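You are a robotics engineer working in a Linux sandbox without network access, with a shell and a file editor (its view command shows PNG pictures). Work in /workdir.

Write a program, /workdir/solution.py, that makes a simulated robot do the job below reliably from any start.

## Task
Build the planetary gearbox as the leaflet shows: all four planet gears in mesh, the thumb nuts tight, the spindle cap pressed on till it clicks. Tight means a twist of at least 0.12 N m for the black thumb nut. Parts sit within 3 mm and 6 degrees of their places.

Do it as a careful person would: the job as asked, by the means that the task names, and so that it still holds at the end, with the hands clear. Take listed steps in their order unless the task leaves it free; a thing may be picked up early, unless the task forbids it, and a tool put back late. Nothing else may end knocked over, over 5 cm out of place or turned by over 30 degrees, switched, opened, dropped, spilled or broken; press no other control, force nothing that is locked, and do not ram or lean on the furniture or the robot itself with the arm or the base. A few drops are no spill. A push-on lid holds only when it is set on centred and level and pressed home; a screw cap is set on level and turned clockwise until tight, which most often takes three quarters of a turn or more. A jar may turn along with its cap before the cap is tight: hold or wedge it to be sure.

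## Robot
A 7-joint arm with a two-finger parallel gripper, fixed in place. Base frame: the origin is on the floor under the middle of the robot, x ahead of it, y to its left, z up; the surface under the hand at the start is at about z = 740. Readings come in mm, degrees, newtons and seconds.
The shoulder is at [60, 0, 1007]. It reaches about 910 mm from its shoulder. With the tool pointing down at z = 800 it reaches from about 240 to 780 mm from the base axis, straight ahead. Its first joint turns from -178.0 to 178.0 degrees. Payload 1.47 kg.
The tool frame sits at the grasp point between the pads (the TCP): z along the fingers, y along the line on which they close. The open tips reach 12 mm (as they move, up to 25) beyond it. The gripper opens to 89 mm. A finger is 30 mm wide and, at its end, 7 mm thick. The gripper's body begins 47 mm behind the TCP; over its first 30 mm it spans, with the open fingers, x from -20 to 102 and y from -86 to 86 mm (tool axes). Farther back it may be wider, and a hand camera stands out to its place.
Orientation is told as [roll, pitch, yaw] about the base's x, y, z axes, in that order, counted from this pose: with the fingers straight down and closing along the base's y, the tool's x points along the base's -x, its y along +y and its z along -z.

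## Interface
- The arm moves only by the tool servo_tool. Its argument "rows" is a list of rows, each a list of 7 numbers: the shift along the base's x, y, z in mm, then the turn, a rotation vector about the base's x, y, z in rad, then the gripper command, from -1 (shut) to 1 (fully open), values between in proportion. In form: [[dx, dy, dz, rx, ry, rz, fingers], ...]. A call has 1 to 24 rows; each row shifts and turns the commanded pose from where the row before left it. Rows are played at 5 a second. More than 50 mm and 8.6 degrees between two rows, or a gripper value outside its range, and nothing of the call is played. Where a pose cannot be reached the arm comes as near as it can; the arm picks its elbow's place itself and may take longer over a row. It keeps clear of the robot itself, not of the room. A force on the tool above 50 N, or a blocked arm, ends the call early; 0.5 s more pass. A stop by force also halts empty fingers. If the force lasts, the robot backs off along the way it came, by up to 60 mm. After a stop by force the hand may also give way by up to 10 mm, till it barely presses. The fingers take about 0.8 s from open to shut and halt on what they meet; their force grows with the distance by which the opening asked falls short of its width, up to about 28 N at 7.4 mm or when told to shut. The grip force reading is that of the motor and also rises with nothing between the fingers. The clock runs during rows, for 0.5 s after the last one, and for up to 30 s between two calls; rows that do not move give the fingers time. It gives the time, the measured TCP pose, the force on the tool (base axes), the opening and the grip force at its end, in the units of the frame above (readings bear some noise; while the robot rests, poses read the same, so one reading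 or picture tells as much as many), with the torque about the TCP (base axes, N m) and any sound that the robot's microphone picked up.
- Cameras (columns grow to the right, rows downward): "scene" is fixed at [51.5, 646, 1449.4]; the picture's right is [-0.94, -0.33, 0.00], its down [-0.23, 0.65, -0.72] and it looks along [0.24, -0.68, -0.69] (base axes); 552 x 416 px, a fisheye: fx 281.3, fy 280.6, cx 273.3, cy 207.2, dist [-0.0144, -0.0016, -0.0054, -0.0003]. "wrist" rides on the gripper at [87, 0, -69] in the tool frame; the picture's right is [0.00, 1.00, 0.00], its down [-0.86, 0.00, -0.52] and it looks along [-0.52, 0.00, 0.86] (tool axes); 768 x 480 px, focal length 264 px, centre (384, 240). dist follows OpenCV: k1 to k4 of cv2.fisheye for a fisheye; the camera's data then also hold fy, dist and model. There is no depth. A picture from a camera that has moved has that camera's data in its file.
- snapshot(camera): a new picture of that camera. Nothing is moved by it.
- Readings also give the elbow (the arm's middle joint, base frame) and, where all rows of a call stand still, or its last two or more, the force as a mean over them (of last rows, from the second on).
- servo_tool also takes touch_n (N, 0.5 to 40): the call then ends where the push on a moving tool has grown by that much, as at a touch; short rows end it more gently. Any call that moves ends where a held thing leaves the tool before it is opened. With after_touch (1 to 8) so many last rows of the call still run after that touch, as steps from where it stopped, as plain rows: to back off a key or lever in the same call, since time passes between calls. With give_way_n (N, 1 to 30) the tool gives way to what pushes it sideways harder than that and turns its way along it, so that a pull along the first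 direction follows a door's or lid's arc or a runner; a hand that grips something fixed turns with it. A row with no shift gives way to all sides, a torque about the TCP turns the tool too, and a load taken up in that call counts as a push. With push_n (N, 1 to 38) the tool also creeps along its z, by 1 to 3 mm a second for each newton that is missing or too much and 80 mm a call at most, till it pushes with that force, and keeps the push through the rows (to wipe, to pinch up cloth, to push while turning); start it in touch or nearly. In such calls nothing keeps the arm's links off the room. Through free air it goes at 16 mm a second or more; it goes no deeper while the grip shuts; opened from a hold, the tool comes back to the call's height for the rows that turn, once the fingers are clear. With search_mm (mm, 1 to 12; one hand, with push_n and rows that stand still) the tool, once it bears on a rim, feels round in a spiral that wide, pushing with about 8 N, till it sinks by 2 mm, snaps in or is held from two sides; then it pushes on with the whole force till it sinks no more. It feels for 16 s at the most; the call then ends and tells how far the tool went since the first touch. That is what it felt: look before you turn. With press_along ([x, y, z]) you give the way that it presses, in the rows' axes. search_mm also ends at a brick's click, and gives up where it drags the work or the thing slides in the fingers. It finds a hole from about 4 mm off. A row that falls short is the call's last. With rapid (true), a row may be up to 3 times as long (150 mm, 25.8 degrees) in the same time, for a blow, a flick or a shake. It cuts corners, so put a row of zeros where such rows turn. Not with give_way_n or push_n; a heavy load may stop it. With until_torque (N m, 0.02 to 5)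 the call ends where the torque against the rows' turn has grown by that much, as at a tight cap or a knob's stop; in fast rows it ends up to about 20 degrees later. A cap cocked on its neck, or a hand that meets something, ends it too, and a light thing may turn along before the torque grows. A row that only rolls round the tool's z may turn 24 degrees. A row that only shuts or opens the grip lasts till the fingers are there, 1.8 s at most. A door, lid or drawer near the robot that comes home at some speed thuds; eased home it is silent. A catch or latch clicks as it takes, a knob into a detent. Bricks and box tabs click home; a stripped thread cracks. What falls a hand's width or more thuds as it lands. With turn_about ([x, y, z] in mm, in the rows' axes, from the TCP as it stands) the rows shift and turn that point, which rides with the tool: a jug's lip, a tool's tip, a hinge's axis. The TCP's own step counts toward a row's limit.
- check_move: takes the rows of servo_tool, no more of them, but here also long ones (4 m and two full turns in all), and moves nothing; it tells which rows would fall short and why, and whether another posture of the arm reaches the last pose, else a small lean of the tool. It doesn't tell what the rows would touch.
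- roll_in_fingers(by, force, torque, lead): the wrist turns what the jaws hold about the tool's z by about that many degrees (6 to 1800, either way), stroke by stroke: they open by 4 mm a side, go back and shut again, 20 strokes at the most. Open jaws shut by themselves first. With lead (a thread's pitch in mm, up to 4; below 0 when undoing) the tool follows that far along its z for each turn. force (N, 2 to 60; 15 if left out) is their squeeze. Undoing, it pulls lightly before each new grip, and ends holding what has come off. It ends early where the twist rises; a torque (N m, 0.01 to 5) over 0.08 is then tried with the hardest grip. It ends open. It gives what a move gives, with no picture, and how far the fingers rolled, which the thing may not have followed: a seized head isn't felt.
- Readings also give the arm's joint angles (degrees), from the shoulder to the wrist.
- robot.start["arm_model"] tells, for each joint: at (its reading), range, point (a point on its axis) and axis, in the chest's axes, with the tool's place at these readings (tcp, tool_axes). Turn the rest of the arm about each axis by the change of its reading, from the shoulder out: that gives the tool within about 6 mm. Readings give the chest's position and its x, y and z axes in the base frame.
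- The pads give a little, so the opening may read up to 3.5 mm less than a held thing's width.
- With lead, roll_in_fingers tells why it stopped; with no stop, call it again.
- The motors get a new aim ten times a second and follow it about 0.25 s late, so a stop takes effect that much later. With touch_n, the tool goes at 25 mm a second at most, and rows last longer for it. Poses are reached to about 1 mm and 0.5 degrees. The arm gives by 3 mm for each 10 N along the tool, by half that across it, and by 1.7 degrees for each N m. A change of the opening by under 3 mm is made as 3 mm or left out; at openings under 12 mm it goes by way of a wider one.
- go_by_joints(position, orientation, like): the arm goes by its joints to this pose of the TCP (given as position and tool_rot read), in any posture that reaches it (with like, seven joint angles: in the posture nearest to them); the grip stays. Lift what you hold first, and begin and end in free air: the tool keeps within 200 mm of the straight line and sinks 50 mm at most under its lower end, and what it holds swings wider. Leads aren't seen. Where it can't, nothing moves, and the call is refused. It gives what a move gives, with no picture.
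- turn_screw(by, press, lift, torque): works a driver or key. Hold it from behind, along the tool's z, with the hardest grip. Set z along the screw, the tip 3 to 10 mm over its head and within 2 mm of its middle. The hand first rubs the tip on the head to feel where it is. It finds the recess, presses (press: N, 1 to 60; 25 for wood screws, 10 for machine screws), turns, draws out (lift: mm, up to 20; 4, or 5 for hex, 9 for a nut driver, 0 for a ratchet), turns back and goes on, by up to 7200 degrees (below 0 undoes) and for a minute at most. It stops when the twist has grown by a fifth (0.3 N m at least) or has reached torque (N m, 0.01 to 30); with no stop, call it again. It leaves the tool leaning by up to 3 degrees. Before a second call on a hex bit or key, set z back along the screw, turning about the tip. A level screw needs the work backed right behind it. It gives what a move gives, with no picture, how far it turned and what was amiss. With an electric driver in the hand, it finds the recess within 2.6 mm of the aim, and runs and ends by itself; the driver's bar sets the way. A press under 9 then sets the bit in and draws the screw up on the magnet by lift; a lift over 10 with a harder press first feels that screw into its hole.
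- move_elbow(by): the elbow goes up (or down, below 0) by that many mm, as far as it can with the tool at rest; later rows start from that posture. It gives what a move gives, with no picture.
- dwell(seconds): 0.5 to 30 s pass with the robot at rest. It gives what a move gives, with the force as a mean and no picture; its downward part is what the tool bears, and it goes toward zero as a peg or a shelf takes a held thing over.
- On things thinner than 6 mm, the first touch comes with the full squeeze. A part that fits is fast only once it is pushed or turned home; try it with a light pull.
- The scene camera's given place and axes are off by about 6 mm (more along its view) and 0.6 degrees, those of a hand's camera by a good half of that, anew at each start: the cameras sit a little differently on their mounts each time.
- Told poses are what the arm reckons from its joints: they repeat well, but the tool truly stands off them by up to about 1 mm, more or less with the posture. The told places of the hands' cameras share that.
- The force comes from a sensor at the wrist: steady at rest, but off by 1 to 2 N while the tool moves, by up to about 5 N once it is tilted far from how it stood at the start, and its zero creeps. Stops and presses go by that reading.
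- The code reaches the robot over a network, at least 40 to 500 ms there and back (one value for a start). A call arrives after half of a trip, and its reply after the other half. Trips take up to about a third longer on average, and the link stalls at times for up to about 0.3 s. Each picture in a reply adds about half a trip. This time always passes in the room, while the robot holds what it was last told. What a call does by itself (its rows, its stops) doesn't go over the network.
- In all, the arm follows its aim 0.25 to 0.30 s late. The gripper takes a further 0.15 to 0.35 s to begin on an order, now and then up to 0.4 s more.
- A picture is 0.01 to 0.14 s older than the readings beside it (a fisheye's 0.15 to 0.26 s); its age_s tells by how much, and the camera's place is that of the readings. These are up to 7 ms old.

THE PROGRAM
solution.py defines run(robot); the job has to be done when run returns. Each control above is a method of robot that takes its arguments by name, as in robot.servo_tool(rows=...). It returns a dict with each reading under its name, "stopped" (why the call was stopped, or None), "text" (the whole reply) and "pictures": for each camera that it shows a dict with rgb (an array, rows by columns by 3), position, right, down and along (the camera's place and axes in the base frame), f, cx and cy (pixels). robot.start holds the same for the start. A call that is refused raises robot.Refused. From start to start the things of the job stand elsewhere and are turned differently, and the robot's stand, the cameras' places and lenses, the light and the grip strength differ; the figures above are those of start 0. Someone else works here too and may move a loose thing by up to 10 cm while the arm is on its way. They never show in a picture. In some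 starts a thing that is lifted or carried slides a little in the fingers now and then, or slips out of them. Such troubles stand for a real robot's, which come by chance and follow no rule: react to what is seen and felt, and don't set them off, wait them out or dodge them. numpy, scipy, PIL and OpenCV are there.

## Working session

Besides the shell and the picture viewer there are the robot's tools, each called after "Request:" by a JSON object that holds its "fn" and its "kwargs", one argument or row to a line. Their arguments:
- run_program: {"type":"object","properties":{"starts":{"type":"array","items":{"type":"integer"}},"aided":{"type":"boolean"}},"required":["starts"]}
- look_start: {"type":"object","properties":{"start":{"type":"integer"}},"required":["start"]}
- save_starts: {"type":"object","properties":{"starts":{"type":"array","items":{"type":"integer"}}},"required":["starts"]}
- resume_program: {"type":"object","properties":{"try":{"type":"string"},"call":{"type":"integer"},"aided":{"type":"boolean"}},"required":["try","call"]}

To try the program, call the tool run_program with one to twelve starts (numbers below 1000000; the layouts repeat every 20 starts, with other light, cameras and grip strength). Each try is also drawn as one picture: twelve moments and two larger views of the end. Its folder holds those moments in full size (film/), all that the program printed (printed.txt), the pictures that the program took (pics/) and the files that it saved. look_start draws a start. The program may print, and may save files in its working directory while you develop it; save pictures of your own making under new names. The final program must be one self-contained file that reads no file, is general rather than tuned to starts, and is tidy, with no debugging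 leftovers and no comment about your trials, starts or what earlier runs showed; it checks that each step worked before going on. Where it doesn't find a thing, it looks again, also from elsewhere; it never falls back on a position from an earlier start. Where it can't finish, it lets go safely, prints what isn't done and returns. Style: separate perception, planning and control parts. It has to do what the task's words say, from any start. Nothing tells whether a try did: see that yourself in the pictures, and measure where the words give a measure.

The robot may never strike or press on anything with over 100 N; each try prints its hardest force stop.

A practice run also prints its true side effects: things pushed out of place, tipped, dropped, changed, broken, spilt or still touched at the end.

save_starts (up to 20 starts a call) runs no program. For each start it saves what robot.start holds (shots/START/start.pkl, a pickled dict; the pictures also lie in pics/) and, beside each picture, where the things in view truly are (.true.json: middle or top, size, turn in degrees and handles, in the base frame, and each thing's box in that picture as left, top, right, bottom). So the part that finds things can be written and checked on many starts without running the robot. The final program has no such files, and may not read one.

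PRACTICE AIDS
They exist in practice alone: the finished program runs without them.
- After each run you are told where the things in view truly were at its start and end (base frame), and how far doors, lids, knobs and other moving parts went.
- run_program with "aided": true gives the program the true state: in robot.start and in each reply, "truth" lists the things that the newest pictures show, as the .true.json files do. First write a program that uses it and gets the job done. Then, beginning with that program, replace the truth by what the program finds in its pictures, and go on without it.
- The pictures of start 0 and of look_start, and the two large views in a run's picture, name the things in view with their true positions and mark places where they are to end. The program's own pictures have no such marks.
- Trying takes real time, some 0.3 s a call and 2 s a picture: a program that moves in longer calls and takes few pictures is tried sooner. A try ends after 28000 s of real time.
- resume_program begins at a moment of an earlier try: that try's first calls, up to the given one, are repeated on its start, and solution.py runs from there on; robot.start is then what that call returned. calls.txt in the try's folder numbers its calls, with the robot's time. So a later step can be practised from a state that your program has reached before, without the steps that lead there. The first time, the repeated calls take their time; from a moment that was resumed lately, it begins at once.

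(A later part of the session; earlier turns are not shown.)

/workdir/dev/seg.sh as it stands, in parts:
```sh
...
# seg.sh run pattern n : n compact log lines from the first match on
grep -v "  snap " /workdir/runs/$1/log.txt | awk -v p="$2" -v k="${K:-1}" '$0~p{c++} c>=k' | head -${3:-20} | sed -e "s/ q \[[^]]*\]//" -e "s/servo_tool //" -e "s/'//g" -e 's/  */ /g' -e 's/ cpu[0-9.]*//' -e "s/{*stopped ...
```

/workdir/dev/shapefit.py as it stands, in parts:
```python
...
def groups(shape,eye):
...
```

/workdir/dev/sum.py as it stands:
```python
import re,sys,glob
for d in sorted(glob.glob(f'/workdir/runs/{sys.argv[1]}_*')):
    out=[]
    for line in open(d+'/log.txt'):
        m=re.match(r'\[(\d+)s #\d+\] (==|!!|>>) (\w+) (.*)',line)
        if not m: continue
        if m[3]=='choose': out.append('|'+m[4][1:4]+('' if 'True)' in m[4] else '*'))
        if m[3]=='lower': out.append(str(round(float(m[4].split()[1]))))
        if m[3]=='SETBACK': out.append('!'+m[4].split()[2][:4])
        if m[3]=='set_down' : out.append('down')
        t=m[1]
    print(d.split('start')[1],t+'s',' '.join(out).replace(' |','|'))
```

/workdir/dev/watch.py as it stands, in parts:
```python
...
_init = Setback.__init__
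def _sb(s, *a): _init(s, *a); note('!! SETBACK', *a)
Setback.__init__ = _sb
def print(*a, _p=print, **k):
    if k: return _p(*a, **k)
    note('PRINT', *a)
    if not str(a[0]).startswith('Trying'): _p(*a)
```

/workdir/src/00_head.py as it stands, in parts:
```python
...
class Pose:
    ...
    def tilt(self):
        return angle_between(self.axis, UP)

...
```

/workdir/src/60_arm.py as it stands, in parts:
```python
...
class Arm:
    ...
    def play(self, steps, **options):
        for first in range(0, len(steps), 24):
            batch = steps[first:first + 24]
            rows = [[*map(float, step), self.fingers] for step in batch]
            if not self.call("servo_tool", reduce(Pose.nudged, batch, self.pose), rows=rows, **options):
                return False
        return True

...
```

Request:
{"fn": "run_program", "kwargs": {
  "starts": [80,81,82,83,84,86,89,91,92,94,95,97],
  "aided": true
}}

```text
start 80: the program ran to its end; ended at 921 s after 459 calls; force stops 0; side effects: none; picture: runs/017_start80/film.png
truly, at the start (base frame, mm): gearbox base middle [432.0, 303.0, 778.0], turned -39.0 degrees; thrust bearing middle [289.0, 366.0, 759.0], turned -35.0 degrees; planet carrier middle [375.0, 450.0, 761.0], turned -88.0 degrees; ring gear middle [217.0, 611.0, 768.0], turned 40.0 degrees; sun gear middle [237.0, 405.0, 770.0], turned -35.0 degrees; planet gear middle [121.0, 485.0, 760.0], turned -35.0 degrees; planet gear middle [179.0, 416.0, 760.0], turned -92.0 degrees; planet gear middle [476.0, 123.0, 756.0], turned -62.0 degrees; planet gear middle [583.0, 270.0, 756.0], turned -78.0 degrees; top bracket middle [708.0, 125.0, 753.0], turned -47.0 degrees; gearbox crank middle [623.0, 220.0, 765.0], turned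 -168.0 degrees; black thumb nut middle [557.0, 94.0, 756.0], turned 94.0 degrees; black thumb nut middle [588.0, 136.0, 756.0], turned 27.0 degrees; black thumb nut middle [593.0, 57.0, 756.0], turned -47.0 degrees; spindle cap middle [635.0, 11.0, 756.0], turned -47.0 degrees; cover board middle [635.0, 133.0, 744.0], turned -47.0 degrees
truly, at the end (base frame, mm): gearbox base middle [433.0, 303.0, 778.0], turned -40.0 degrees; planet carrier middle [433.0, 303.0, 769.0], turned -131.0 degrees; ring gear middle [438.0, 309.0, 769.0], turned -40.0 degrees; planet gear middle [415.0, 319.0, 774.0], turned -172.0 degrees; planet gear middle [417.0, 285.0, 774.0], turned -112.0 degrees; planet gear middle [451.0, 287.0, 774.0], turned -112.0 degrees; planet gear middle [449.0, 321.0, 774.0], turned -54.0 degrees; top bracket middle [442.0, 313.0, 793.0], turned -40.0 degrees; gearbox crank middle [443.0, 295.0, 813.0], turned -40.0 degrees; black thumb nut middle [452.0, 252.0, 803.0], turned 49.0 degrees; black thumb nut middle [467.0, 345.0, 803.0], turned -24.0 degrees; black thumb nut middle [379.0, 312.0, 803.0], turned -73.0 degrees; spindle cap middle [433.0, 303.0, 813.0], turned -70.0 degrees; gearbox leaflet middle [653.0, 477.0, 873.0], turned -42.0 degrees; gear board middle [257.0, 486.0, 750.0], turned -35.0 degrees; cover board middle [635.0, 133.0, 744.0], turned -47.0 degrees
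The gearbox is built.

start 81: the program ran to its end; ended at 1019 s after 524 calls; force stops 0; side effects: none; picture: runs/017_start81/film.png
truly, at the start (base frame, mm): gearbox base middle [546.0, 335.0, 778.0], turned -137.0 degrees; thrust bearing middle [390.0, 408.0, 759.0], turned -41.0 degrees; planet carrier middle [457.0, 540.0, 761.0], turned -23.0 degrees; ring gear middle [284.0, 643.0, 767.0], turned 77.0 degrees; sun gear middle [304.0, 460.0, 770.0], turned -110.0 degrees; planet gear middle [217.0, 531.0, 760.0], turned 35.0 degrees; planet gear middle [261.0, 489.0, 760.0], turned 142.0 degrees; planet gear middle [623.0, 133.0, 760.0], turned 142.0 degrees; planet gear middle [761.0, 11.0, 756.0], turned -152.0 degrees; top bracket middle [785.0, 177.0, 753.0], turned -37.0 degrees; gearbox crank middle [689.0, 270.0, 765.0], turned -37.0 degrees; black thumb nut middle [622.0, 255.0, 756.0], turned -65.0 degrees; black thumb nut middle [577.0, 217.0, 750.0], turned 102.0 degrees; black thumb nut middle [701.0, 71.0, 756.0], turned -146.0 degrees; spindle cap middle [734.0, 52.0, 756.0], turned -37.0 degrees
truly, at the end (base frame, mm): gearbox base middle [547.0, 334.0, 778.0], turned -137.0 degrees; planet carrier middle [547.0, 335.0, 769.0], turned -47.0 degrees; ring gear middle [549.0, 342.0, 769.0], turned -17.0 degrees; planet gear middle [563.0, 317.0, 774.0], turned -63.0 degrees; planet gear middle [529.0, 318.0, 774.0], turned 117.0 degrees; planet gear middle [531.0, 352.0, 774.0], turned 87.0 degrees; top bracket middle [551.0, 347.0, 793.0], turned -18.0 degrees; gearbox crank middle [537.0, 326.0, 813.0], turned -138.0 degrees; black thumb nut middle [583.0, 295.0, 803.0], turned -112.0 degrees; black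 thumb nut middle [494.0, 322.0, 803.0], turned 101.0 degrees; black thumb nut middle [563.0, 386.0, 803.0], turned -178.0 degrees; spindle cap middle [547.0, 334.0, 813.0], turned 5.0 degrees; gear board middle [370.0, 530.0, 750.0], turned -41.0 degrees
The gearbox is built.

start 82: the program ran to its end; ended at 846 s after 457 calls; force stops 0; side effects: none; picture: runs/017_start82/film.png
truly, at the start (base frame, mm): gearbox base middle [345.0, 288.0, 778.0], turned 93.0 degrees; thrust bearing middle [201.0, 344.0, 759.0], turned -45.0 degrees; planet carrier middle [247.0, 444.0, 761.0], turned -55.0 degrees; ring gear middle [161.0, 599.0, 768.0], turned 110.0 degrees; sun gear middle [157.0, 391.0, 770.0], turned -45.0 degrees; planet gear middle [29.0, 499.0, 756.0], turned -30.0 degrees; planet gear middle [119.0, 428.0, 760.0], turned 102.0 degrees; planet gear middle [436.0, 138.0, 760.0], turned -74.0 degrees; planet gear middle [465.0, 87.0, 760.0], turned 124.0 degrees; top bracket middle [619.0, 133.0, 753.0], turned -42.0 degrees; gearbox crank middle [551.0, 200.0, 765.0], turned -95.0 degrees; black thumb nut middle [483.0, 168.0, 756.0], turned 31.0 degrees; black thumb nut middle [525.0, 103.0, 756.0], turned 51.0 degrees; black thumb nut middle [511.0, 55.0, 756.0], turned -42.0 degrees; spindle cap middle [579.0, 17.0, 756.0], turned 178.0 degrees; gear board middle [191.0, 468.0, 750.0], turned -45.0 degrees
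truly, at the end (base frame, mm): gearbox base middle [346.0, 288.0, 778.0], turned 93.0 degrees; planet carrier middle [346.0, 288.0, 769.0], turned -86.0 degrees; ring gear middle [338.0, 288.0, 769.0], turned 93.0 degrees; sun gear middle [346.0, 288.0, 784.0], turned -25.0 degrees; planet gear middle [348.0, 264.0, 774.0], turned -41.0 degrees; planet gear middle [322.0, 286.0, 774.0], turned 17.0 degrees; planet gear middle [370.0, 290.0, 774.0], turned -105.0 degrees; planet gear middle [344.0, 312.0, 774.0], turned -164.0 degrees; top bracket middle [352.0, 300.0, 793.0], turned -27.0 degrees; gearbox crank middle [345.0, 301.0, 813.0], turned 95.0 degrees; black thumb nut middle [292.0, 285.0, 803.0], turned -12.0 degrees; black thumb nut middle [375.0, 243.0, 803.0], turned -9.0 degrees; black thumb nut middle [370.0, 336.0, 803.0], turned -84.0 degrees; spindle cap middle [346.0, 288.0, 813.0], turned -102.0 degrees; gearbox leaflet middle [561.0, 521.0, 873.0], turned -51.0 degrees; gear board middle [191.0, 468.0, 750.0], turned -46.0 degrees
The gearbox is built.

start 83: the program ran to its end; ended at 864 s after 468 calls; force stops 0; side effects: none; picture: runs/017_start83/film.png
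truly, at the start (base frame, mm): gearbox base middle [460.0, 386.0, 778.0], turned -52.0 degrees; thrust bearing middle [272.0, 435.0, 759.0], turned -45.0 degrees; planet carrier middle [350.0, 476.0, 761.0], turned 168.0 degrees; ring gear middle [206.0, 687.0, 768.0], turned 57.0 degrees; sun gear middle [204.0, 523.0, 770.0], turned 82.0 degrees; planet gear middle [117.0, 551.0, 760.0], turned 67.0 degrees; planet gear middle [155.0, 496.0, 757.0], turned -118.0 degrees; planet gear middle [441.0, 212.0, 757.0], turned -137.0 degrees; planet gear middle [666.0, 63.0, 756.0], turned 85.0 degrees; top bracket middle [688.0, 201.0, 753.0], turned -45.0 degrees; gearbox crank middle [615.0, 331.0, 765.0], turned -77.0 degrees; black thumb nut middle [532.0, 309.0, 751.0], turned -139.0 degrees; black thumb nut middle [570.0, 219.0, 756.0], turned -45.0 degrees; black thumb nut middle [577.0, 127.0, 756.0], turned -45.0 degrees; spindle cap middle [612.0, 157.0, 756.0], turned 152.0 degrees; cover board middle [615.0, 205.0, 744.0], turned -45.0 degrees
truly, at the end (base frame, mm): gearbox base middle [461.0, 386.0, 778.0], turned -52.0 degrees; planet carrier middle [461.0, 386.0, 769.0], turned 129.0 degrees; ring gear middle [454.0, 389.0, 769.0], turned 68.0 degrees; planet gear middle [480.0, 401.0, 774.0], turned 23.0 degrees; planet gear middle [443.0, 371.0, 774.0], turned -158.0 degrees; planet gear middle [446.0, 405.0, 774.0], turned -159.0 degrees; top bracket middle [473.0, 395.0, 793.0], turned -52.0 degrees; gearbox crank middle [469.0, 376.0, 813.0], turned -53.0 degrees; black thumb nut middle [468.0, 333.0, 803.0], turned 7.0 degrees; black thumb nut middle [504.0, 419.0, 803.0], turned -103.0 degrees; black thumb nut middle [411.0, 407.0, 803.0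], turned -72.0 degrees; spindle cap middle [461.0, 386.0, 813.0], turned -105.0 degrees; cover board middle [615.0, 205.0, 744.0], turned -45.0 degrees; gear board middle [261.0, 559.0, 750.0], turned -45.0 degrees; gearbox leaflet middle [654.0, 530.0, 873.0], turned -49.0 degrees
The gearbox is built.

start 84: the program ran to its end; ended at 246 s after 147 calls; force stops 0; side effects: none; picture: runs/017_start84/film.png
truly, at the start (base frame, mm): gearbox base middle [483.0, 216.0, 778.0], turned -63.0 degrees; thrust bearing middle [333.0, 279.0, 759.0], turned -47.0 degrees; planet carrier middle [398.0, 327.0, 761.0], turned 57.0 degrees; ring gear middle [294.0, 512.0, 768.0], turned 135.0 degrees; sun gear middle [262.0, 322.0, 770.0], turned -29.0 degrees; planet gear middle [175.0, 450.0, 756.0], turned -57.0 degrees; planet gear middle [245.0, 372.0, 760.0], turned -47.0 degrees; planet gear middle [744.0, -32.0, 760.0], turned -55.0 degrees; planet gear middle [554.0, 115.0, 760.0], turned -67.0 degrees; top bracket middle [746.0, 72.0, 753.0], turned -41.0 degrees; gearbox crank middle [674.0, 167.0, 765.0], turned -77.0 degrees; black thumb nut middle [600.0, 166.0, 756.0], turned -103.0 degrees; black thumb nut middle [626.0, 81.0, 756.0], turned -41.0 degrees; black thumb nut middle [640.0, -10.0, 756.0], turned -41.0 degrees; spindle cap middle [687.0, -50.0, 756.0], turned -41.0 degrees; gear board middle [325.0, 403.0, 750.0], turned -47.0 degrees
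truly, at the end (base frame, mm): gearbox base middle [483.0, 216.0, 778.0], turned -63.0 degrees; thrust bearing middle [333.0, 279.0, 759.0], turned -47.0 degrees; planet carrier middle [398.0, 327.0, 761.0], turned 57.0 degrees; ring gear middle [294.0, 512.0, 768.0], turned 135.0 degrees; sun gear middle [262.0, 322.0, 770.0], turned -29.0 degrees; planet gear middle [175.0, 450.0, 756.0], turned -57.0 degrees; planet gear middle [245.0, 372.0, 760.0], turned -47.0 degrees; planet gear middle [744.0, -32.0, 760.0], turned -55.0 degrees; planet gear middle [554.0, 115.0, 760.0], turned -67.0 degrees; top bracket middle [746.0, 72.0, 753.0], turned -41.0 degrees; gearbox crank middle [674.0, 167.0, 765.0], turned -77.0 degrees; black thumb nut middle [600.0, 166.0, 756.0], turned -103.0 degrees; black thumb nut middle [626.0, 81.0, 756.0], turned -41.0 degrees; black thumb nut middle [640.0, -10.0, 756.0], turned -41.0 degrees; spindle cap middle [687.0, -50.0, 756.0], turned -41.0 degrees; gear board middle [325.0, 403.0, 750.0], turned -47.0 degrees
Stopped: a carrier is nowhere to be seen. Not fitted: bearing, carrier, ring, sun, planet, planet, planet, planet, bracket, nut, nut, nut, crank, cap.

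start 86: the program ran to its end; ended at 1289 s after 706 calls; force stops 0; side effects: none; picture: runs/017_start86/film.png
truly, at the start (base frame, mm): gearbox base middle [504.0, 303.0, 778.0], turned -79.0 degrees; thrust bearing middle [338.0, 359.0, 759.0], turned -41.0 degrees; planet carrier middle [434.0, 459.0, 761.0], turned -157.0 degrees; ring gear middle [320.0, 570.0, 768.0], turned -53.0 degrees; sun gear middle [291.0, 404.0, 770.0], turned -41.0 degrees; planet gear middle [235.0, 433.0, 760.0], turned 130.0 degrees; planet gear middle [564.0, 87.0, 751.0], turned 104.0 degrees; planet gear middle [631.0, 115.0, 760.0], turned 140.0 degrees; top bracket middle [768.0, 137.0, 753.0], turned -43.0 degrees; gearbox crank middle [700.0, 255.0, 765.0], turned -133.0 degrees; black thumb nut middle [587.0, 160.0, 756.0], turned -85.0 degrees; black thumb nut middle [718.0, 74.0, 756.0], turned 37.0 degrees; black thumb nut middle [660.0, 60.0, 756.0], turned -43.0 degrees; spindle cap middle [705.0, 18.0, 756.0], turned -43.0 degrees; cover board middle [695.0, 139.0, 744.0], turned -43.0 degrees
truly, at the end (base frame, mm): gearbox base middle [505.0, 303.0, 778.0], turned -79.0 degrees; planet carrier middle [505.0, 303.0, 769.0], turned -168.0 degrees; ring gear middle [513.0, 305.0, 769.0], turned -79.0 degrees; sun gear middle [505.0, 303.0, 784.0], turned -78.0 degrees; planet gear middle [481.0, 299.0, 774.0], turned -96.0 degrees; planet gear middle [528.0, 308.0, 774.0], turned 115.0 degrees; planet gear middle [500.0, 327.0, 774.0], turned -126.0 degrees; top bracket middle [496.0, 313.0, 793.0], turned 41.0 degrees; gearbox crank middle [508.0, 291.0, 813.0], turned -78.0 degrees; black thumb nut middle [558.0, 313.0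, 803.0], turned -135.0 degrees; black thumb nut middle [487.0, 252.0, 803.0], turned -24.0 degrees; black thumb nut middle [470.0, 344.0, 803.0], turned -74.0 degrees; spindle cap middle [359.0, 415.0, 756.0], turned 8.0 degrees; gear board middle [319.0, 482.0, 750.0], turned -41.0 degrees
Stopped: the cap did not go onto the spindle. Not fitted: cap.

start 89: the program ran to its end; ended at 437 s after 251 calls; force stops 0; side effects: gb planet1 on the floor; picture: runs/017_start89/film.png
truly, at the start (base frame, mm): gearbox base middle [324.0, -365.0, 778.0], turned -54.0 degrees; thrust bearing middle [323.0, -164.0, 759.0], turned -139.0 degrees; planet carrier middle [388.0, -193.0, 761.0], turned -145.0 degrees; ring gear middle [550.0, -148.0, 768.0], turned -58.0 degrees; sun gear middle [374.0, -123.0, 770.0], turned -139.0 degrees; planet gear middle [500.0, -18.0, 757.0], turned -108.0 degrees; planet gear middle [406.0, -41.0, 757.0], turned -155.0 degrees; planet gear middle [197.0, -466.0, 760.0], turned -46.0 degrees; planet gear middle [76.0, -435.0, 760.0], turned -136.0 degrees; top bracket middle [100.0, -593.0, 753.0], turned -136.0 degrees; gearbox crank middle [175.0, -528.0, 765.0], turned 33.0 degrees; black thumb nut middle [117.0, -409.0, 756.0], turned 42.0 degrees; black thumb nut middle [-3.0, -576.0, 756.0], turned -114.0 degrees; black thumb nut middle [29.0, -479.0, 756.0], turned -136.0 degrees; spindle cap middle [-15.0, -522.0, 756.0], turned -136.0 degrees; gearbox leaflet middle [514.0, -503.0, 873.0], turned -122.0 degrees
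truly, at the end (base frame, mm): gearbox base middle [324.0, -365.0, 778.0], turned -54.0 degrees; planet carrier middle [324.0, -365.0, 769.0], turned -143.0 degrees; ring gear middle [330.0, -361.0, 769.0], turned -53.0 degrees; sun gear middle [324.0, -365.0, 784.0], turned -172.0 degrees; planet gear middle [305.0, -380.0, 774.0], turned 141.0 degrees; planet gear middle [343.0, -351.0, 774.0], turned 50.0 degrees; planet gear middle [309.0, -346.0, 774.0], turned -98.0 degrees; top bracket middle [100.0, -593.0, 753.0], turned -136.0 degrees; gearbox crank middle [175.0, -528.0, 765.0], turned 33.0 degrees; black thumb nut middle [117.0, -409.0, 756.0], turned 42.0 degrees; black thumb nut middle [-3.0, -576.0, 756.0], turned -114.0 degrees; black thumb nut middle [29.0, -479.0, 756.0], turned -136.0 degrees; spindle cap middle [-15.0, -522.0, 756.0], turned -136.0 degrees; gear board middle [447.0, -163.0, 750.0], turned -139.0 degrees
Stopped: a planet is nowhere to be seen. Not fitted: planet, bracket, nut, nut, nut, crank, cap.

start 91: the program ran to its end; ended at 395 s after 213 calls; force stops 0; side effects: gb planet2 on the floor; picture: runs/017_start91/film.png
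truly, at the start (base frame, mm): gearbox base middle [509.0, 338.0, 778.0], turned 137.0 degrees; thrust bearing middle [326.0, 356.0, 759.0], turned -50.0 degrees; planet carrier middle [364.0, 438.0, 761.0], turned 134.0 degrees; ring gear middle [323.0, 550.0, 768.0], turned -50.0 degrees; sun gear middle [285.0, 407.0, 770.0], turned -50.0 degrees; planet gear middle [190.0, 541.0, 757.0], turned 55.0 degrees; planet gear middle [240.0, 432.0, 760.0], turned 92.0 degrees; planet gear middle [546.0, 182.0, 757.0], turned 29.0 degrees; planet gear middle [588.0, 69.0, 756.0], turned 92.0 degrees; top bracket middle [764.0, 132.0, 753.0], turned -45.0 degrees; gearbox crank middle [683.0, 237.0, 765.0], turned -45.0 degrees; black thumb nut middle [630.0, 29.0, 749.0], turned 25.0 degrees; black thumb nut middle [646.0, 151.0, 756.0], turned -45.0 degrees; black thumb nut middle [741.0, 30.0, 756.0], turned 156.0 degrees; spindle cap middle [702.0, 59.0, 756.0], turned -153.0 degrees; gear board middle [325.0, 480.0, 750.0], turned -50.0 degrees
truly, at the end (base frame, mm): gearbox base middle [509.0, 338.0, 778.0], turned 137.0 degrees; planet carrier middle [509.0, 338.0, 769.0], turned 136.0 degrees; ring gear middle [517.0, 336.0, 769.0], turned -103.0 degrees; sun gear middle [509.0, 338.0, 784.0], turned -44.0 degrees; planet gear middle [190.0, 541.0, 757.0], turned 55.0 degrees; planet gear middle [526.0, 355.0, 774.0], turned 63.0 degrees; planet gear middle [492.0, 354.0, 774.0], turned 62.0 degrees; top bracket middle [764.0, 132.0, 753.0], turned -45.0 degrees; gearbox crank middle [683.0, 237.0, 765.0], turned -45.0 degrees; black thumb nut middle [630.0, 29.0, 749.0], turned 25.0 degrees; black thumb nut middle [646.0, 151.0, 756.0], turned -45.0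 degrees; black thumb nut middle [741.0, 30.0, 756.0], turned 156.0 degrees; spindle cap middle [702.0, 59.0, 756.0], turned -153.0 degrees; cover board middle [691.0, 137.0, 744.0], turned -45.0 degrees
Stopped: a planet is nowhere to be seen. Not fitted: planet, planet, bracket, nut, nut, nut, crank, cap.

start 92: the program ran to its end; ended at 1166 s after 740 calls; force stops 0; side effects: none; picture: runs/017_start92/film.png
truly, at the start (base frame, mm): gearbox base middle [456.0, 15.0, 778.0], turned -116.0 degrees; thrust bearing middle [358.0, 167.0, 759.0], turned -87.0 degrees; planet carrier middle [493.0, 168.0, 761.0], turned 23.0 degrees; ring gear middle [443.0, 341.0, 768.0], turned -78.0 degrees; sun gear middle [344.0, 382.0, 770.0], turned -87.0 degrees; planet gear middle [546.0, 360.0, 757.0], turned 92.0 degrees; planet gear middle [337.0, 225.0, 760.0], turned -64.0 degrees; planet gear middle [340.0, -131.0, 760.0], turned -87.0 degrees; planet gear middle [358.0, -206.0, 760.0], turned 171.0 degrees; top bracket middle [479.0, -276.0, 753.0], turned -87.0 degrees; gearbox crank middle [475.0, -158.0, 765.0], turned 92.0 degrees; black thumb nut middle [307.0, -192.0, 751.0], turned -55.0 degrees; black thumb nut middle [403.0, -183.0, 756.0], turned -87.0 degrees; black thumb nut middle [347.0, -256.0, 756.0], turned -87.0 degrees; spindle cap middle [391.0, -301.0, 756.0], turned -141.0 degrees; cover board middle [427.0, -224.0, 744.0], turned -87.0 degrees
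truly, at the end (base frame, mm): gearbox base middle [457.0, 15.0, 778.0], turned -116.0 degrees; planet carrier middle [457.0, 15.0, 769.0], turned 66.0 degrees; ring gear middle [464.0, 11.0, 769.0], turned -116.0 degrees; planet gear middle [479.0, 5.0, 774.0], turned 18.0 degrees; planet gear middle [435.0, 25.0, 774.0], turned -134.0 degrees; planet gear middle [447.0, -7.0, 774.0], turned -13.0 degrees; planet gear middle [467.0, 37.0, 774.0], turned -103.0 degrees; top bracket middle [456.0, 29.0, 793.0], turned 4.0 degrees; gearbox crank middle [452.0, 3.0, 813.0], turned -114.0 degrees; black thumb nut middle [412.0, -15.0, 803.0], turned -92.0 degrees; black thumb nut middle [505.0, -9.0, 803.0], turned -134.0 degrees; black thumb nut middle [453.0, 69.0, 803.0], turned -94.0 degrees; spindle cap middle [457.0, 15.0, 813.0], turned -48.0 degrees; gearbox leaflet middle [704.0, 104.0, 873.0], turned -98.0 degrees; cover board middle [427.0, -224.0, 744.0], turned -87.0 degrees; gear board middle [433.0, 266.0, 750.0], turned -87.0 degrees
The gearbox is built.

start 94: the program ran to its end; ended at 1020 s after 596 calls; force stops 0; side effects: none; picture: runs/017_start94/film.png
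truly, at the start (base frame, mm): gearbox base middle [400.0, 273.0, 778.0], turned -35.0 degrees; thrust bearing middle [209.0, 329.0, 759.0], turned -48.0 degrees; planet carrier middle [279.0, 370.0, 761.0], turned 7.0 degrees; ring gear middle [228.0, 574.0, 768.0], turned -44.0 degrees; sun gear middle [134.0, 390.0, 770.0], turned -73.0 degrees; planet gear middle [115.0, 510.0, 760.0], turned 2.0 degrees; planet gear middle [99.0, 423.0, 760.0], turned 59.0 degrees; planet gear middle [432.0, 75.0, 756.0], turned -110.0 degrees; planet gear middle [488.0, 42.0, 760.0], turned 179.0 degrees; top bracket middle [653.0, 94.0, 753.0], turned -45.0 degrees; gearbox crank middle [571.0, 200.0, 765.0], turned -45.0 degrees; black thumb nut middle [501.0, 209.0, 749.0], turned 142.0 degrees; black thumb nut middle [523.0, 83.0, 756.0], turned -21.0 degrees; black thumb nut middle [599.0, 23.0, 756.0], turned 101.0 degrees; spindle cap middle [585.0, -23.0, 756.0], turned -45.0 degrees; gear board middle [205.0, 453.0, 750.0], turned -48.0 degrees
truly, at the end (base frame, mm): gearbox base middle [401.0, 273.0, 778.0], turned -35.0 degrees; planet carrier middle [401.0, 273.0, 769.0], turned -33.0 degrees; ring gear middle [404.0, 266.0, 769.0], turned -155.0 degrees; sun gear middle [401.0, 273.0, 784.0], turned -94.0 degrees; planet gear middle [414.0, 293.0, 774.0], turned -20.0 degrees; planet gear middle [421.0, 259.0, 774.0], turned -52.0 degrees; planet gear middle [387.0, 253.0, 774.0], turned -82.0 degrees; planet gear middle [381.0, 287.0, 774.0], turned 159.0 degrees; top bracket middle [408.0, 284.0, 793.0], turned -35.0 degrees; gearbox crank middle [411.0, 266.0, 813.0], turned -34.0 degrees; black thumb nut middle [423.0, 224.0, 803.0], turned 63.0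 degrees; black thumb nut middle [347.0, 277.0, 803.0], turned -68.0 degrees; black thumb nut middle [432.0, 317.0, 803.0], turned 71.0 degrees; spindle cap middle [401.0, 273.0, 813.0], turned -64.0 degrees; gearbox leaflet middle [587.0, 467.0, 873.0], turned -37.0 degrees; cover board middle [580.0, 98.0, 744.0], turned -45.0 degrees
The gearbox is built.

start 95: the program ran to its end; ended at 986 s after 535 calls; force stops 0; side effects: none; picture: runs/017_start95/film.png
truly, at the start (base frame, mm): gearbox base middle [369.0, 257.0, 778.0], turned -2.0 degrees; thrust bearing middle [235.0, 337.0, 759.0], turned -44.0 degrees; planet carrier middle [279.0, 446.0, 761.0], turned 166.0 degrees; ring gear middle [123.0, 547.0, 768.0], turned 53.0 degrees; sun gear middle [71.0, 378.0, 752.0], turned -24.0 degrees; planet gear middle [176.0, 333.0, 756.0], turned 136.0 degrees; planet gear middle [232.0, 508.0, 760.0], turned -112.0 degrees; planet gear middle [434.0, 74.0, 756.0], turned 62.0 degrees; planet gear middle [568.0, -61.0, 756.0], turned -132.0 degrees; top bracket middle [653.0, 95.0, 753.0], turned -45.0 degrees; gearbox crank middle [585.0, 201.0, 765.0], turned 141.0 degrees; black thumb nut middle [650.0, -18.0, 751.0], turned 40.0 degrees; black thumb nut middle [535.0, 113.0, 756.0], turned -45.0 degrees; black thumb nut middle [542.0, 43.0, 756.0], turned -27.0 degrees; spindle cap middle [585.0, -23.0, 756.0], turned -45.0 degrees; cover board middle [580.0, 99.0, 744.0], turned -45.0 degrees
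truly, at the end (base frame, mm): gearbox base middle [369.0, 256.0, 778.0], turned -2.0 degrees; planet carrier middle [370.0, 256.0, 769.0], turned 90.0 degrees; ring gear middle [370.0, 264.0, 769.0], turned -1.0 degrees; planet gear middle [370.0, 280.0, 774.0], turned 162.0 degrees; planet gear middle [394.0, 256.0, 774.0], turned 162.0 degrees; planet gear middle [369.0, 232.0, 774.0], turned 134.0 degrees; planet gear middle [345.0, 257.0, 774.0], turned -138.0 degrees; top bracket middle [370.0, 270.0, 793.0], turned -2.0 degrees; gearbox crank middle [383.0, 256.0, 813.0], turned -2.0 degrees; black thumb nut middle [415.0, 228.0, 803.0], turned 47.0 degrees; black thumb nut middle [371.0, 310.0, 803.0], turned -49.0 degrees; black thumb nut middle [322.0, 231.0, 803.0], turned -57.0 degrees; spindle cap middle [369.0, 256.0, 813.0], turned -32.0 degrees; gearbox leaflet middle [623.0, 408.0, 873.0], turned -44.0 degrees; gear board middle [223.0, 460.0, 750.0], turned -44.0 degrees; cover board middle [580.0, 99.0, 744.0], turned -45.0 degrees
The gearbox is built.

start 97: the program ran to its end; ended at 939 s after 448 calls; force stops 0; side effects: none; picture: runs/017_start97/film.png
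truly, at the start (base frame, mm): gearbox base middle [398.0, 252.0, 778.0], turned -43.0 degrees; thrust bearing middle [237.0, 329.0, 759.0], turned -45.0 degrees; planet carrier middle [361.0, 385.0, 758.0], turned -46.0 degrees; ring gear middle [241.0, 587.0, 768.0], turned -8.0 degrees; sun gear middle [192.0, 376.0, 770.0], turned -45.0 degrees; planet gear middle [57.0, 474.0, 757.0], turned 90.0 degrees; planet gear middle [146.0, 419.0, 760.0], turned -45.0 degrees; planet gear middle [516.0, 218.0, 757.0], turned -130.0 degrees; planet gear middle [465.0, 106.0, 760.0], turned 110.0 degrees; top bracket middle [660.0, 95.0, 753.0], turned -42.0 degrees; gearbox crank middle [609.0, 203.0, 765.0], turned -151.0 degrees; black thumb nut middle [502.0, 150.0, 756.0], turned -42.0 degrees; black thumb nut middle [568.0, 69.0, 756.0], turned 104.0 degrees; gear board middle [226.0, 453.0, 750.0], turned -45.0 degrees
truly, at the end (base frame, mm): gearbox base middle [399.0, 251.0, 778.0], turned -43.0 degrees; planet carrier middle [399.0, 251.0, 769.0], turned -132.0 degrees; ring gear middle [404.0, 256.0, 769.0], turned -43.0 degrees; planet gear middle [381.0, 267.0, 774.0], turned -28.0 degrees; planet gear middle [415.0, 269.0, 774.0], turned -91.0 degrees; planet gear middle [382.0, 233.0, 774.0], turned -119.0 degrees; planet gear middle [416.0, 235.0, 774.0], turned 62.0 degrees; top bracket middle [408.0, 260.0, 793.0], turned -43.0 degrees; gearbox crank middle [408.0, 242.0, 813.0], turned -43.0 degrees; black thumb nut middle [346.0, 263.0, 803.0], turned -81.0 degrees; black thumb nut middle [436.0, 290.0, 803.0], turned 65.0 degrees; black thumb nut middle [414.0, 199.0, 803.0], turned -7.0 degrees; spindle cap middle [399.0, 251.0, 813.0],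 turned 82.0 degrees; gearbox leaflet middle [642.0, 418.0, 873.0], turned -43.0 degrees; cover board middle [587.0, 95.0, 744.0], turned -42.0 degrees; gear board middle [226.0, 453.0, 750.0], turned -45.0 degrees
The gearbox is built.
```

```bash
cd /workdir; python dev/sum.py 017; grep "SETBACK" runs/017_*/log.txt | sed 's/runs.017_start//; s/.log.txt//; s/!! SETBACK//' | cut -c1-100; grep -h "== run_down" runs/017_*/log.txt | awk '{printf "%s ", $6}'
```

```text
80 915s |bea 1|car 0|rin 0|sun -1|pla 0|pla 0|pla 0|pla 0|bra 7 7 7 -1|nut 5|nut 5|nut 5|cra 8 5 -1|cap 1
81 1013s |bea 1|car 1|rin 0|sun 1|pla 0|pla -1|pla 0|pla* down|pla -1|bra -1|nut 6|nut 6|nut 6|cra 0|cap 2
82 841s |bea 1|car 0|rin -1|sun 0|pla -1|pla -1|pla 0|pla 12 0|bra 6 6 7 -1|nut 5|nut 5|nut 5|cra 7 -1|cap 1
83 858s |bea 0|car -1|rin -1|sun -1|pla -1|pla -1|pla 0|pla 0|bra -1|nut 5|nut 4|nut* down|nut 5|cra 7 -2|cap 2
84 234s 
86 1273s |bea !slip|bea 0|car 1|rin 1|sun !slip|sun 1|pla 13 12 13 -3|pla 1|pla 0|pla 0|bra 0|nut 5|nut 6|nut 6|cra -1|cap !slip|cap 12 11 11 !did down|cap 11 11 11 !did down|cap 12 12 12 !did down|cap 12 12 12 !did down|cap 12 12 12 !did down|cap 11 11 10 !did down|cap 12 12 12 !did down
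89 407s |bea 0|car 0|rin 0|sun 0|pla -1|pla 0|pla -1|pla !slip
91 331s |bea 0|car 0|rin 0|sun -1|pla 0|pla 0|pla !slip
92 1161s |bea 12 0|car 0|rin 50 0|sun 0|pla 0|pla 0|pla 0|pla !slip|pla -1|bra 6 -1|nut 6|nut 5|nut 6|cra 6 4 4 4 4 4 5 5 4 4 4 4 4 4 4 4 -3|cap 2
94 1014s |bea 1|car 1|rin 0|sun 0|pla 0|pla 0|pla 1|pla 0|bra down|bra !slip|bra 0|nut !slip|nut 5|nut 5|nut 6|cra 8 7 8 7 7 8 7 7 8 7 7 7 7 7 7 7 8 8 8 8 8 8 8 8 8 8 8 8 8 8 8 8 8 8 8 8 8 8 8 8 8 8 8 8 8 7 8 8|cap 2
95 981s |bea 0|car 0|rin 0|sun* down|sun 0|pla -1|pla 0|pla 15 -1|pla 0|bra 7 6 -1|nut 6|nut 6|nut* down|nut !did|nut 5|cra 8 0|cap 1
97 933s |bea 1|car 57 0|rin 0|sun 0|pla 0|pla -1|pla 0|pla 0|bra -1|nut 5|nut 6|nut 6|cra 7 -1|cap 1
86:[155s #92]  the bearing slipped out of the fingers
86:[257s #147]  the sun slipped out of the fingers
86:[911s #471]  the cap slipped out of the fingers
86:[955s #500]  the cap did not go onto the spindle
86:[1008s #533]  the cap did not go onto the spindle
86:[1060s #566]  the cap did not go onto the spindle
86:[1114s #599]  the cap did not go onto the spindle
86:[1166s #632]  the cap did not go onto the spindle
86:[1219s #665]  the cap did not go onto the spindle
86:[1272s #698]  the cap did not go onto the spindle
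89:[360s #197]  the planet slipped out of the fingers
91:[330s #175]  the planet slipped out of the fingers
92:[325s #190]  the planet slipped out of the fingers
94:[373s #218]  the bracket slipped out of the fingers
94:[412s #247]  the nut slipped out of the fingers
95:[743s #395]  the fingers did not get round the nut
0.20 0.20 0.21 0.19 0.21 0.21 0.18 0.20 0.20 0.21 0.19 0.21 0.23 0.22 0.24 0.17 0.17 0.15 0.21 0.22 0.23 0.19 0.17 0.21 0.17 0.18 0.17 
```

```bash
cd /workdir && for s in 89 91 92 86 94; do echo "=== $s"; grep -v "  snap " runs/017_start$s/log.txt | grep -B4 -A0 "SETBACK.*slipped" | sed -e "s/ q \[[^]]*\]//" -e "s/servo_tool //" -e "s/'//g" -e 's/  */ /g' -e 's/ cpu[0-9.]*//' -e 's/, /,/g' -e 's/ T \[[^]]*\]//' | cut -c1-215 | grep -v "SETBACK"; done
```

```text
=== 89
[356s #194] {n: 2,d: [0.0,0.0,0.0]} -> [395.8,-30.0,781.6] [26.6,16.3,-168.2] F [0.39,0.36,1.03] w 14.0 22.9 
[357s #195] {n: 4,d: [0.0,0.0,54.8]} -> [396.1,-30.1,836.2] [26.6,16.3,-168.2] F [0.5,0.1,0.6] w 14.0 23.5 
[357s #196] == check_held -> True p[ 0.3 0. 40.5] axis[-0.7 -0.4] yaw-14.2 s0.57
[360s #197] {n: 24,d: [-52.7,-319.1,35.8]} -> [384.6,-98.4,842.7] [-0.5,-0.2,173.6] F [-0.1,-0.1,0.5] w 0.0 18.8 {stopped in row 10: the held thing left the tool; the commanded pose is now the measured one} stopped 
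=== 91
[325s #172] {n: 3,d: [12.3,-12.8,-30.1]} -> [527.0,201.5,802.5] [26.0,15.6,-165.1] F [-0.3,-0.2,0.1] w 20.8 0.1 
[327s #173] {touch_n: 5,n: 7,d: [8.6,-9.0,-21.7]} -> [535.3,192.8,781.5] [26.0,15.6,-165.1] F [-0.3,-0.2,0.2] w 20.8 0.0 
[328s #174] {n: 2,d: [0.0,0.0,0.0]} -> [535.2,192.9,781.5] [26.0,15.6,-165.1] F [-0.24,-0.12,0.3] w 13.9 28.3 
[330s #175] {n: 5,d: [0.0,0.0,65.6]} -> [534.8,192.9,846.6] [26.0,15.6,-165.1] F [-0.2,0.2,0.0] w 0.0 22.3 {stopped in row 5: the held thing left the tool; the commanded pose is now the measured one} stopped in row 
=== 92
[319s #187] {n: 2,d: [0.0,0.0,0.0]} -> [563.5,360.8,783.8] [-7.4,-18.8,-162.6] F [0.08,-0.05,0.16] w 14.1 21.9 
[320s #188] {n: 4,d: [0.0,0.0,55.2]} -> [562.8,361.1,839.4] [-7.4,-18.8,-162.6] F [0.2,0.2,0.0] w 14.1 21.3 
[320s #189] == check_held -> True p[-9.1 -0.1 42.1] axis[11.9 -0. ] yaw15.2 s0.54
[325s #190] {n: 24,d: [-85.3,-356.0,35.3]} -> [496.8,87.3,874.4] [-0.1,9.4,166.0] F [0.2,0.2,-0.1] w 0.0 18.1 {heard: thud,stopped in row 20: the held thing left the tool; the commanded pose is now the measured one}
=== 86
[150s #89] {n: 2,d: [0.0,0.0,0.0]} -> [337.8,359.7,783.4] [-0.1,0.1,-124.7] F [-0.21,0.53,0.4] w 21.8 28.1 
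[152s #90] {n: 4,d: [0.0,0.0,47.0]} -> [337.2,360.0,830.2] [0.1,-0.2,-124.7] F [-0.4,0.6,0.0] w 21.8 28.0 
[152s #91] == check_held -> True p[ 0.3 -0.2 26.6] axis[-0. -0.] yaw45.0 s0.66
[155s #92] {n: 14,d: [166.2,-56.8,24.3]} -> [456.1,320.1,860.0] [-0.3,-0.2,-156.9] F [-0.4,0.7,0.3] w 0.0 21.2 {stopped in row 9: the held thing left the tool; the commanded pose is now the measured one} stopped in 
--
[252s #144] {n: 3,d: [-0.7,-0.7,-35.8]} -> [290.2,403.9,820.2] [0.1,-0.3,-131.1] F [-0.3,0.4,0.2] w 26.9 0.0 
[254s #145] {touch_n: 5,n: 7,d: [0.0,-0.0,-25.0]} -> [290.4,404.1,795.0] [0.0,-0.3,-131.1] F [-0.1,0.4,0.4] w 26.9 0.0 
[256s #146] {n: 2,d: [0.0,0.0,0.0]} -> [290.5,404.0,795.1] [0.0,-0.2,-131.1] F [-0.07,0.45,0.44] w 18.0 28.0 
[257s #147] {n: 4,d: [0.0,0.0,45.5]} -> [290.1,403.9,840.8] [0.0,-0.2,-131.1] F [-0.1,0.6,0.0] w 0.0 23.3 {stopped in row 4: the held thing left the tool; the commanded pose is now the measured one} stopped in row 4
--
[906s #468] {n: 2,d: [0.0,0.0,0.0]} -> [705.9,18.0,779.2] [-0.2,-0.1,-172.4] F [-0.04,0.11,0.75] w 18.0 27.9 
[907s #469] {n: 4,d: [0.0,0.0,44.8]} -> [705.6,19.1,824.0] [-0.2,-0.1,-172.4] F [0.2,0.2,0.5] w 18.0 28.0 
[907s #470] == check_held -> True p[-0.1 -0.1 29.1] axis[0.1 0. ] yaw15.0 s0.59
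[911s #471] {n: 22,d: [-201.2,284.5,46.1]} -> [586.2,186.3,856.5] [0.1,-0.2,-127.9] F [0.2,0.0,0.4] w 0.0 19.6 {stopped in row 12: the held thing left the tool; the commanded pose is now the measured one} stopped in
=== 94
[370s #215] {n: 2,d: [0.0,0.0,0.0]} -> [186.5,454.8,774.7] [0.1,-0.3,-119.8] F [-0.07,0.12,0.78] w 18.9 27.9 
[371s #216] {n: 4,d: [0.0,0.0,46.7]} -> [186.9,455.7,821.2] [0.1,-0.3,-119.8] F [0.1,0.0,-0.3] w 18.9 27.5 
[371s #217] == check_held -> True p[35.4 -0. 26.3] axis[-0.3 0.1] yaw29.9 s0.77
[373s #218] {n: 19,d: [178.2,-178.9,33.1]} -> [221.2,419.4,835.0] [0.0,-0.2,-131.9] F [-0.1,0.1,0.1] w 0.0 21.8 {stopped in row 5: the held thing left the tool; the commanded pose is now the measured one} stopped in
--
[408s #244] {n: 2,d: [0.0,0.0,0.0]} -> [600.0,22.9,778.3] [-0.2,0.4,175.7] F [0.23,0.1,0.09] w 24.4 27.9 
[410s #245] {n: 4,d: [0.0,0.0,45.4]} -> [599.5,22.6,823.9] [-0.2,0.4,175.7] F [0.0,-0.2,-0.3] w 24.4 28.2 
[410s #246] == check_held -> True p[-0.3 0. 28.8] axis[-0.2 -0. ] yaw-0.0 s0.74
[412s #247] {n: 24,d: [-106.4,186.2,34.7]} -> [582.8,52.8,827.7] [0.1,0.4,-166.5] F [0.3,0.0,0.3] w 0.0 23.0 {stopped in row 4: the held thing left the tool; the commanded pose is now the measured one} stopped in ro
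```

View /workdir/runs/017_start91/film.png

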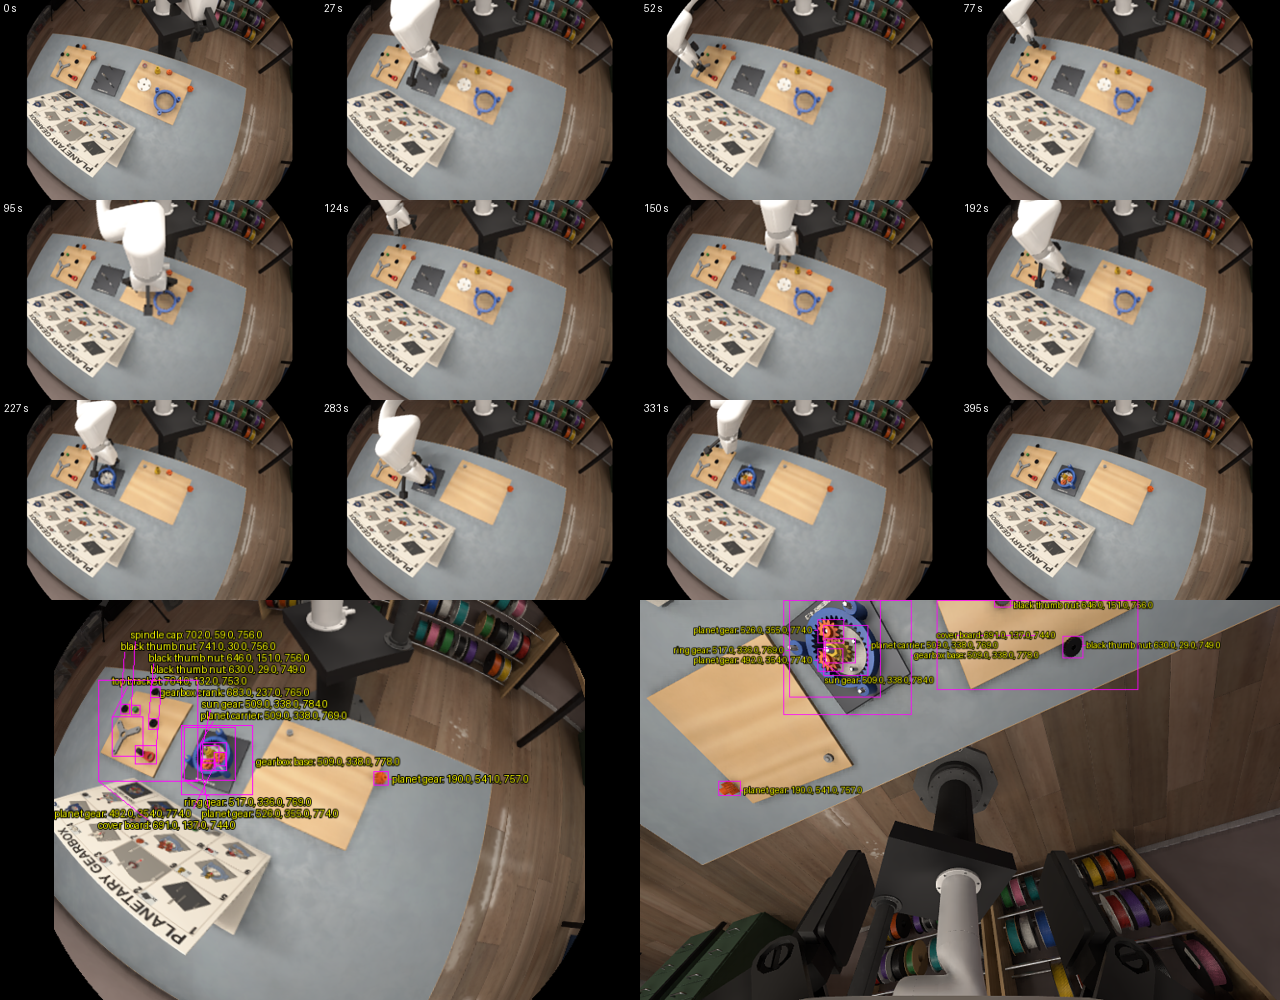

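```bash
cd /workdir && cat > tmp/t20.py <<'E'
import re,glob,sys,numpy as np
for d in sorted(sum((glob.glob(f'runs/{r}_*') for r in sys.argv[1:]),[])):
    L=open(d+'/log.txt').read().splitlines()
    for i,l in enumerate(L):
        if 'SETBACK' in l and 'slipped' in l:
            kind=l.split()[5]; p=L[i-1]; m=re.search(r"'d': (\[[^\]]*\]).*-> (\[[^\]]*\]) (\[[^\]]*\])",p); D,P,R=[np.array(eval(x)) for x in m.groups()]
            f=[x for x in L[i:] if re.search(r'== find  |PRINT Stopped',x)][0]
            m=re.search(r'p\[([^\]]*)\] yaw\S+ tilt(\S+) s(\S+)>',f)
            if m: q=np.array(m[1].split(),float); r=f'moved {np.linalg.norm(q[:2]-P[:2]):.0f} z{q[2]:.0f} tilt {m[2]} s{m[3]}'
            else: r='LOST'
            print(d[5:],kind,'toolz',P[2],'lean',round(float(np.hypot(*R[:2]))),'travel' if abs(D[0])+abs(D[1])>5 else 'lift',P[:2],r)
E
python tmp/t20.py 015 016 017
```

```text
015_start41 sun toolz 879.1 lean 0 travel [464.5 378.1] moved 175 z766 tilt 102.8 s0.66
015_start42 nut toolz 862.9 lean 1 travel [419.2 200.8] moved 128 z740 tilt 66.0 s0.53
015_start56 planet toolz 841.3 lean 1 travel [199.3 519.5] moved 40 z749 tilt 0.1 s0.74
015_start57 sun toolz 877.5 lean 1 travel [395.8 254.7] moved 97 z753 tilt 86.9 s0.71
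015_start58 nut toolz 854.9 lean 0 lift [587.9 178.8] moved 1 z749 tilt 0.1 s0.75
017_start86 bearing toolz 860.0 lean 0 travel [456.1 320.1] moved 53 z740 tilt 0.1 s0.72
017_start86 sun toolz 840.8 lean 0 lift [290.1 403.9] moved 1 z750 tilt 0.2 s0.64
017_start86 cap toolz 856.5 lean 0 travel [586.2 186.3] moved 44 z752 tilt 0.5 s0.61
017_start89 planet toolz 842.7 lean 1 travel [384.6 -98.4] LOST
017_start91 planet toolz 846.6 lean 30 lift [534.8 192.9] LOST
017_start92 planet toolz 874.4 lean 9 travel [496.8  87.3] moved 32 z740 tilt 0.1 s0.72
017_start94 bracket toolz 835.0 lean 0 travel [221.2 419.4] moved 52 z749 tilt 0.1 s0.79
017_start94 nut toolz 827.7 lean 0 travel [582.8  52.8] moved 20 z749 tilt 0.0 s0.78
```

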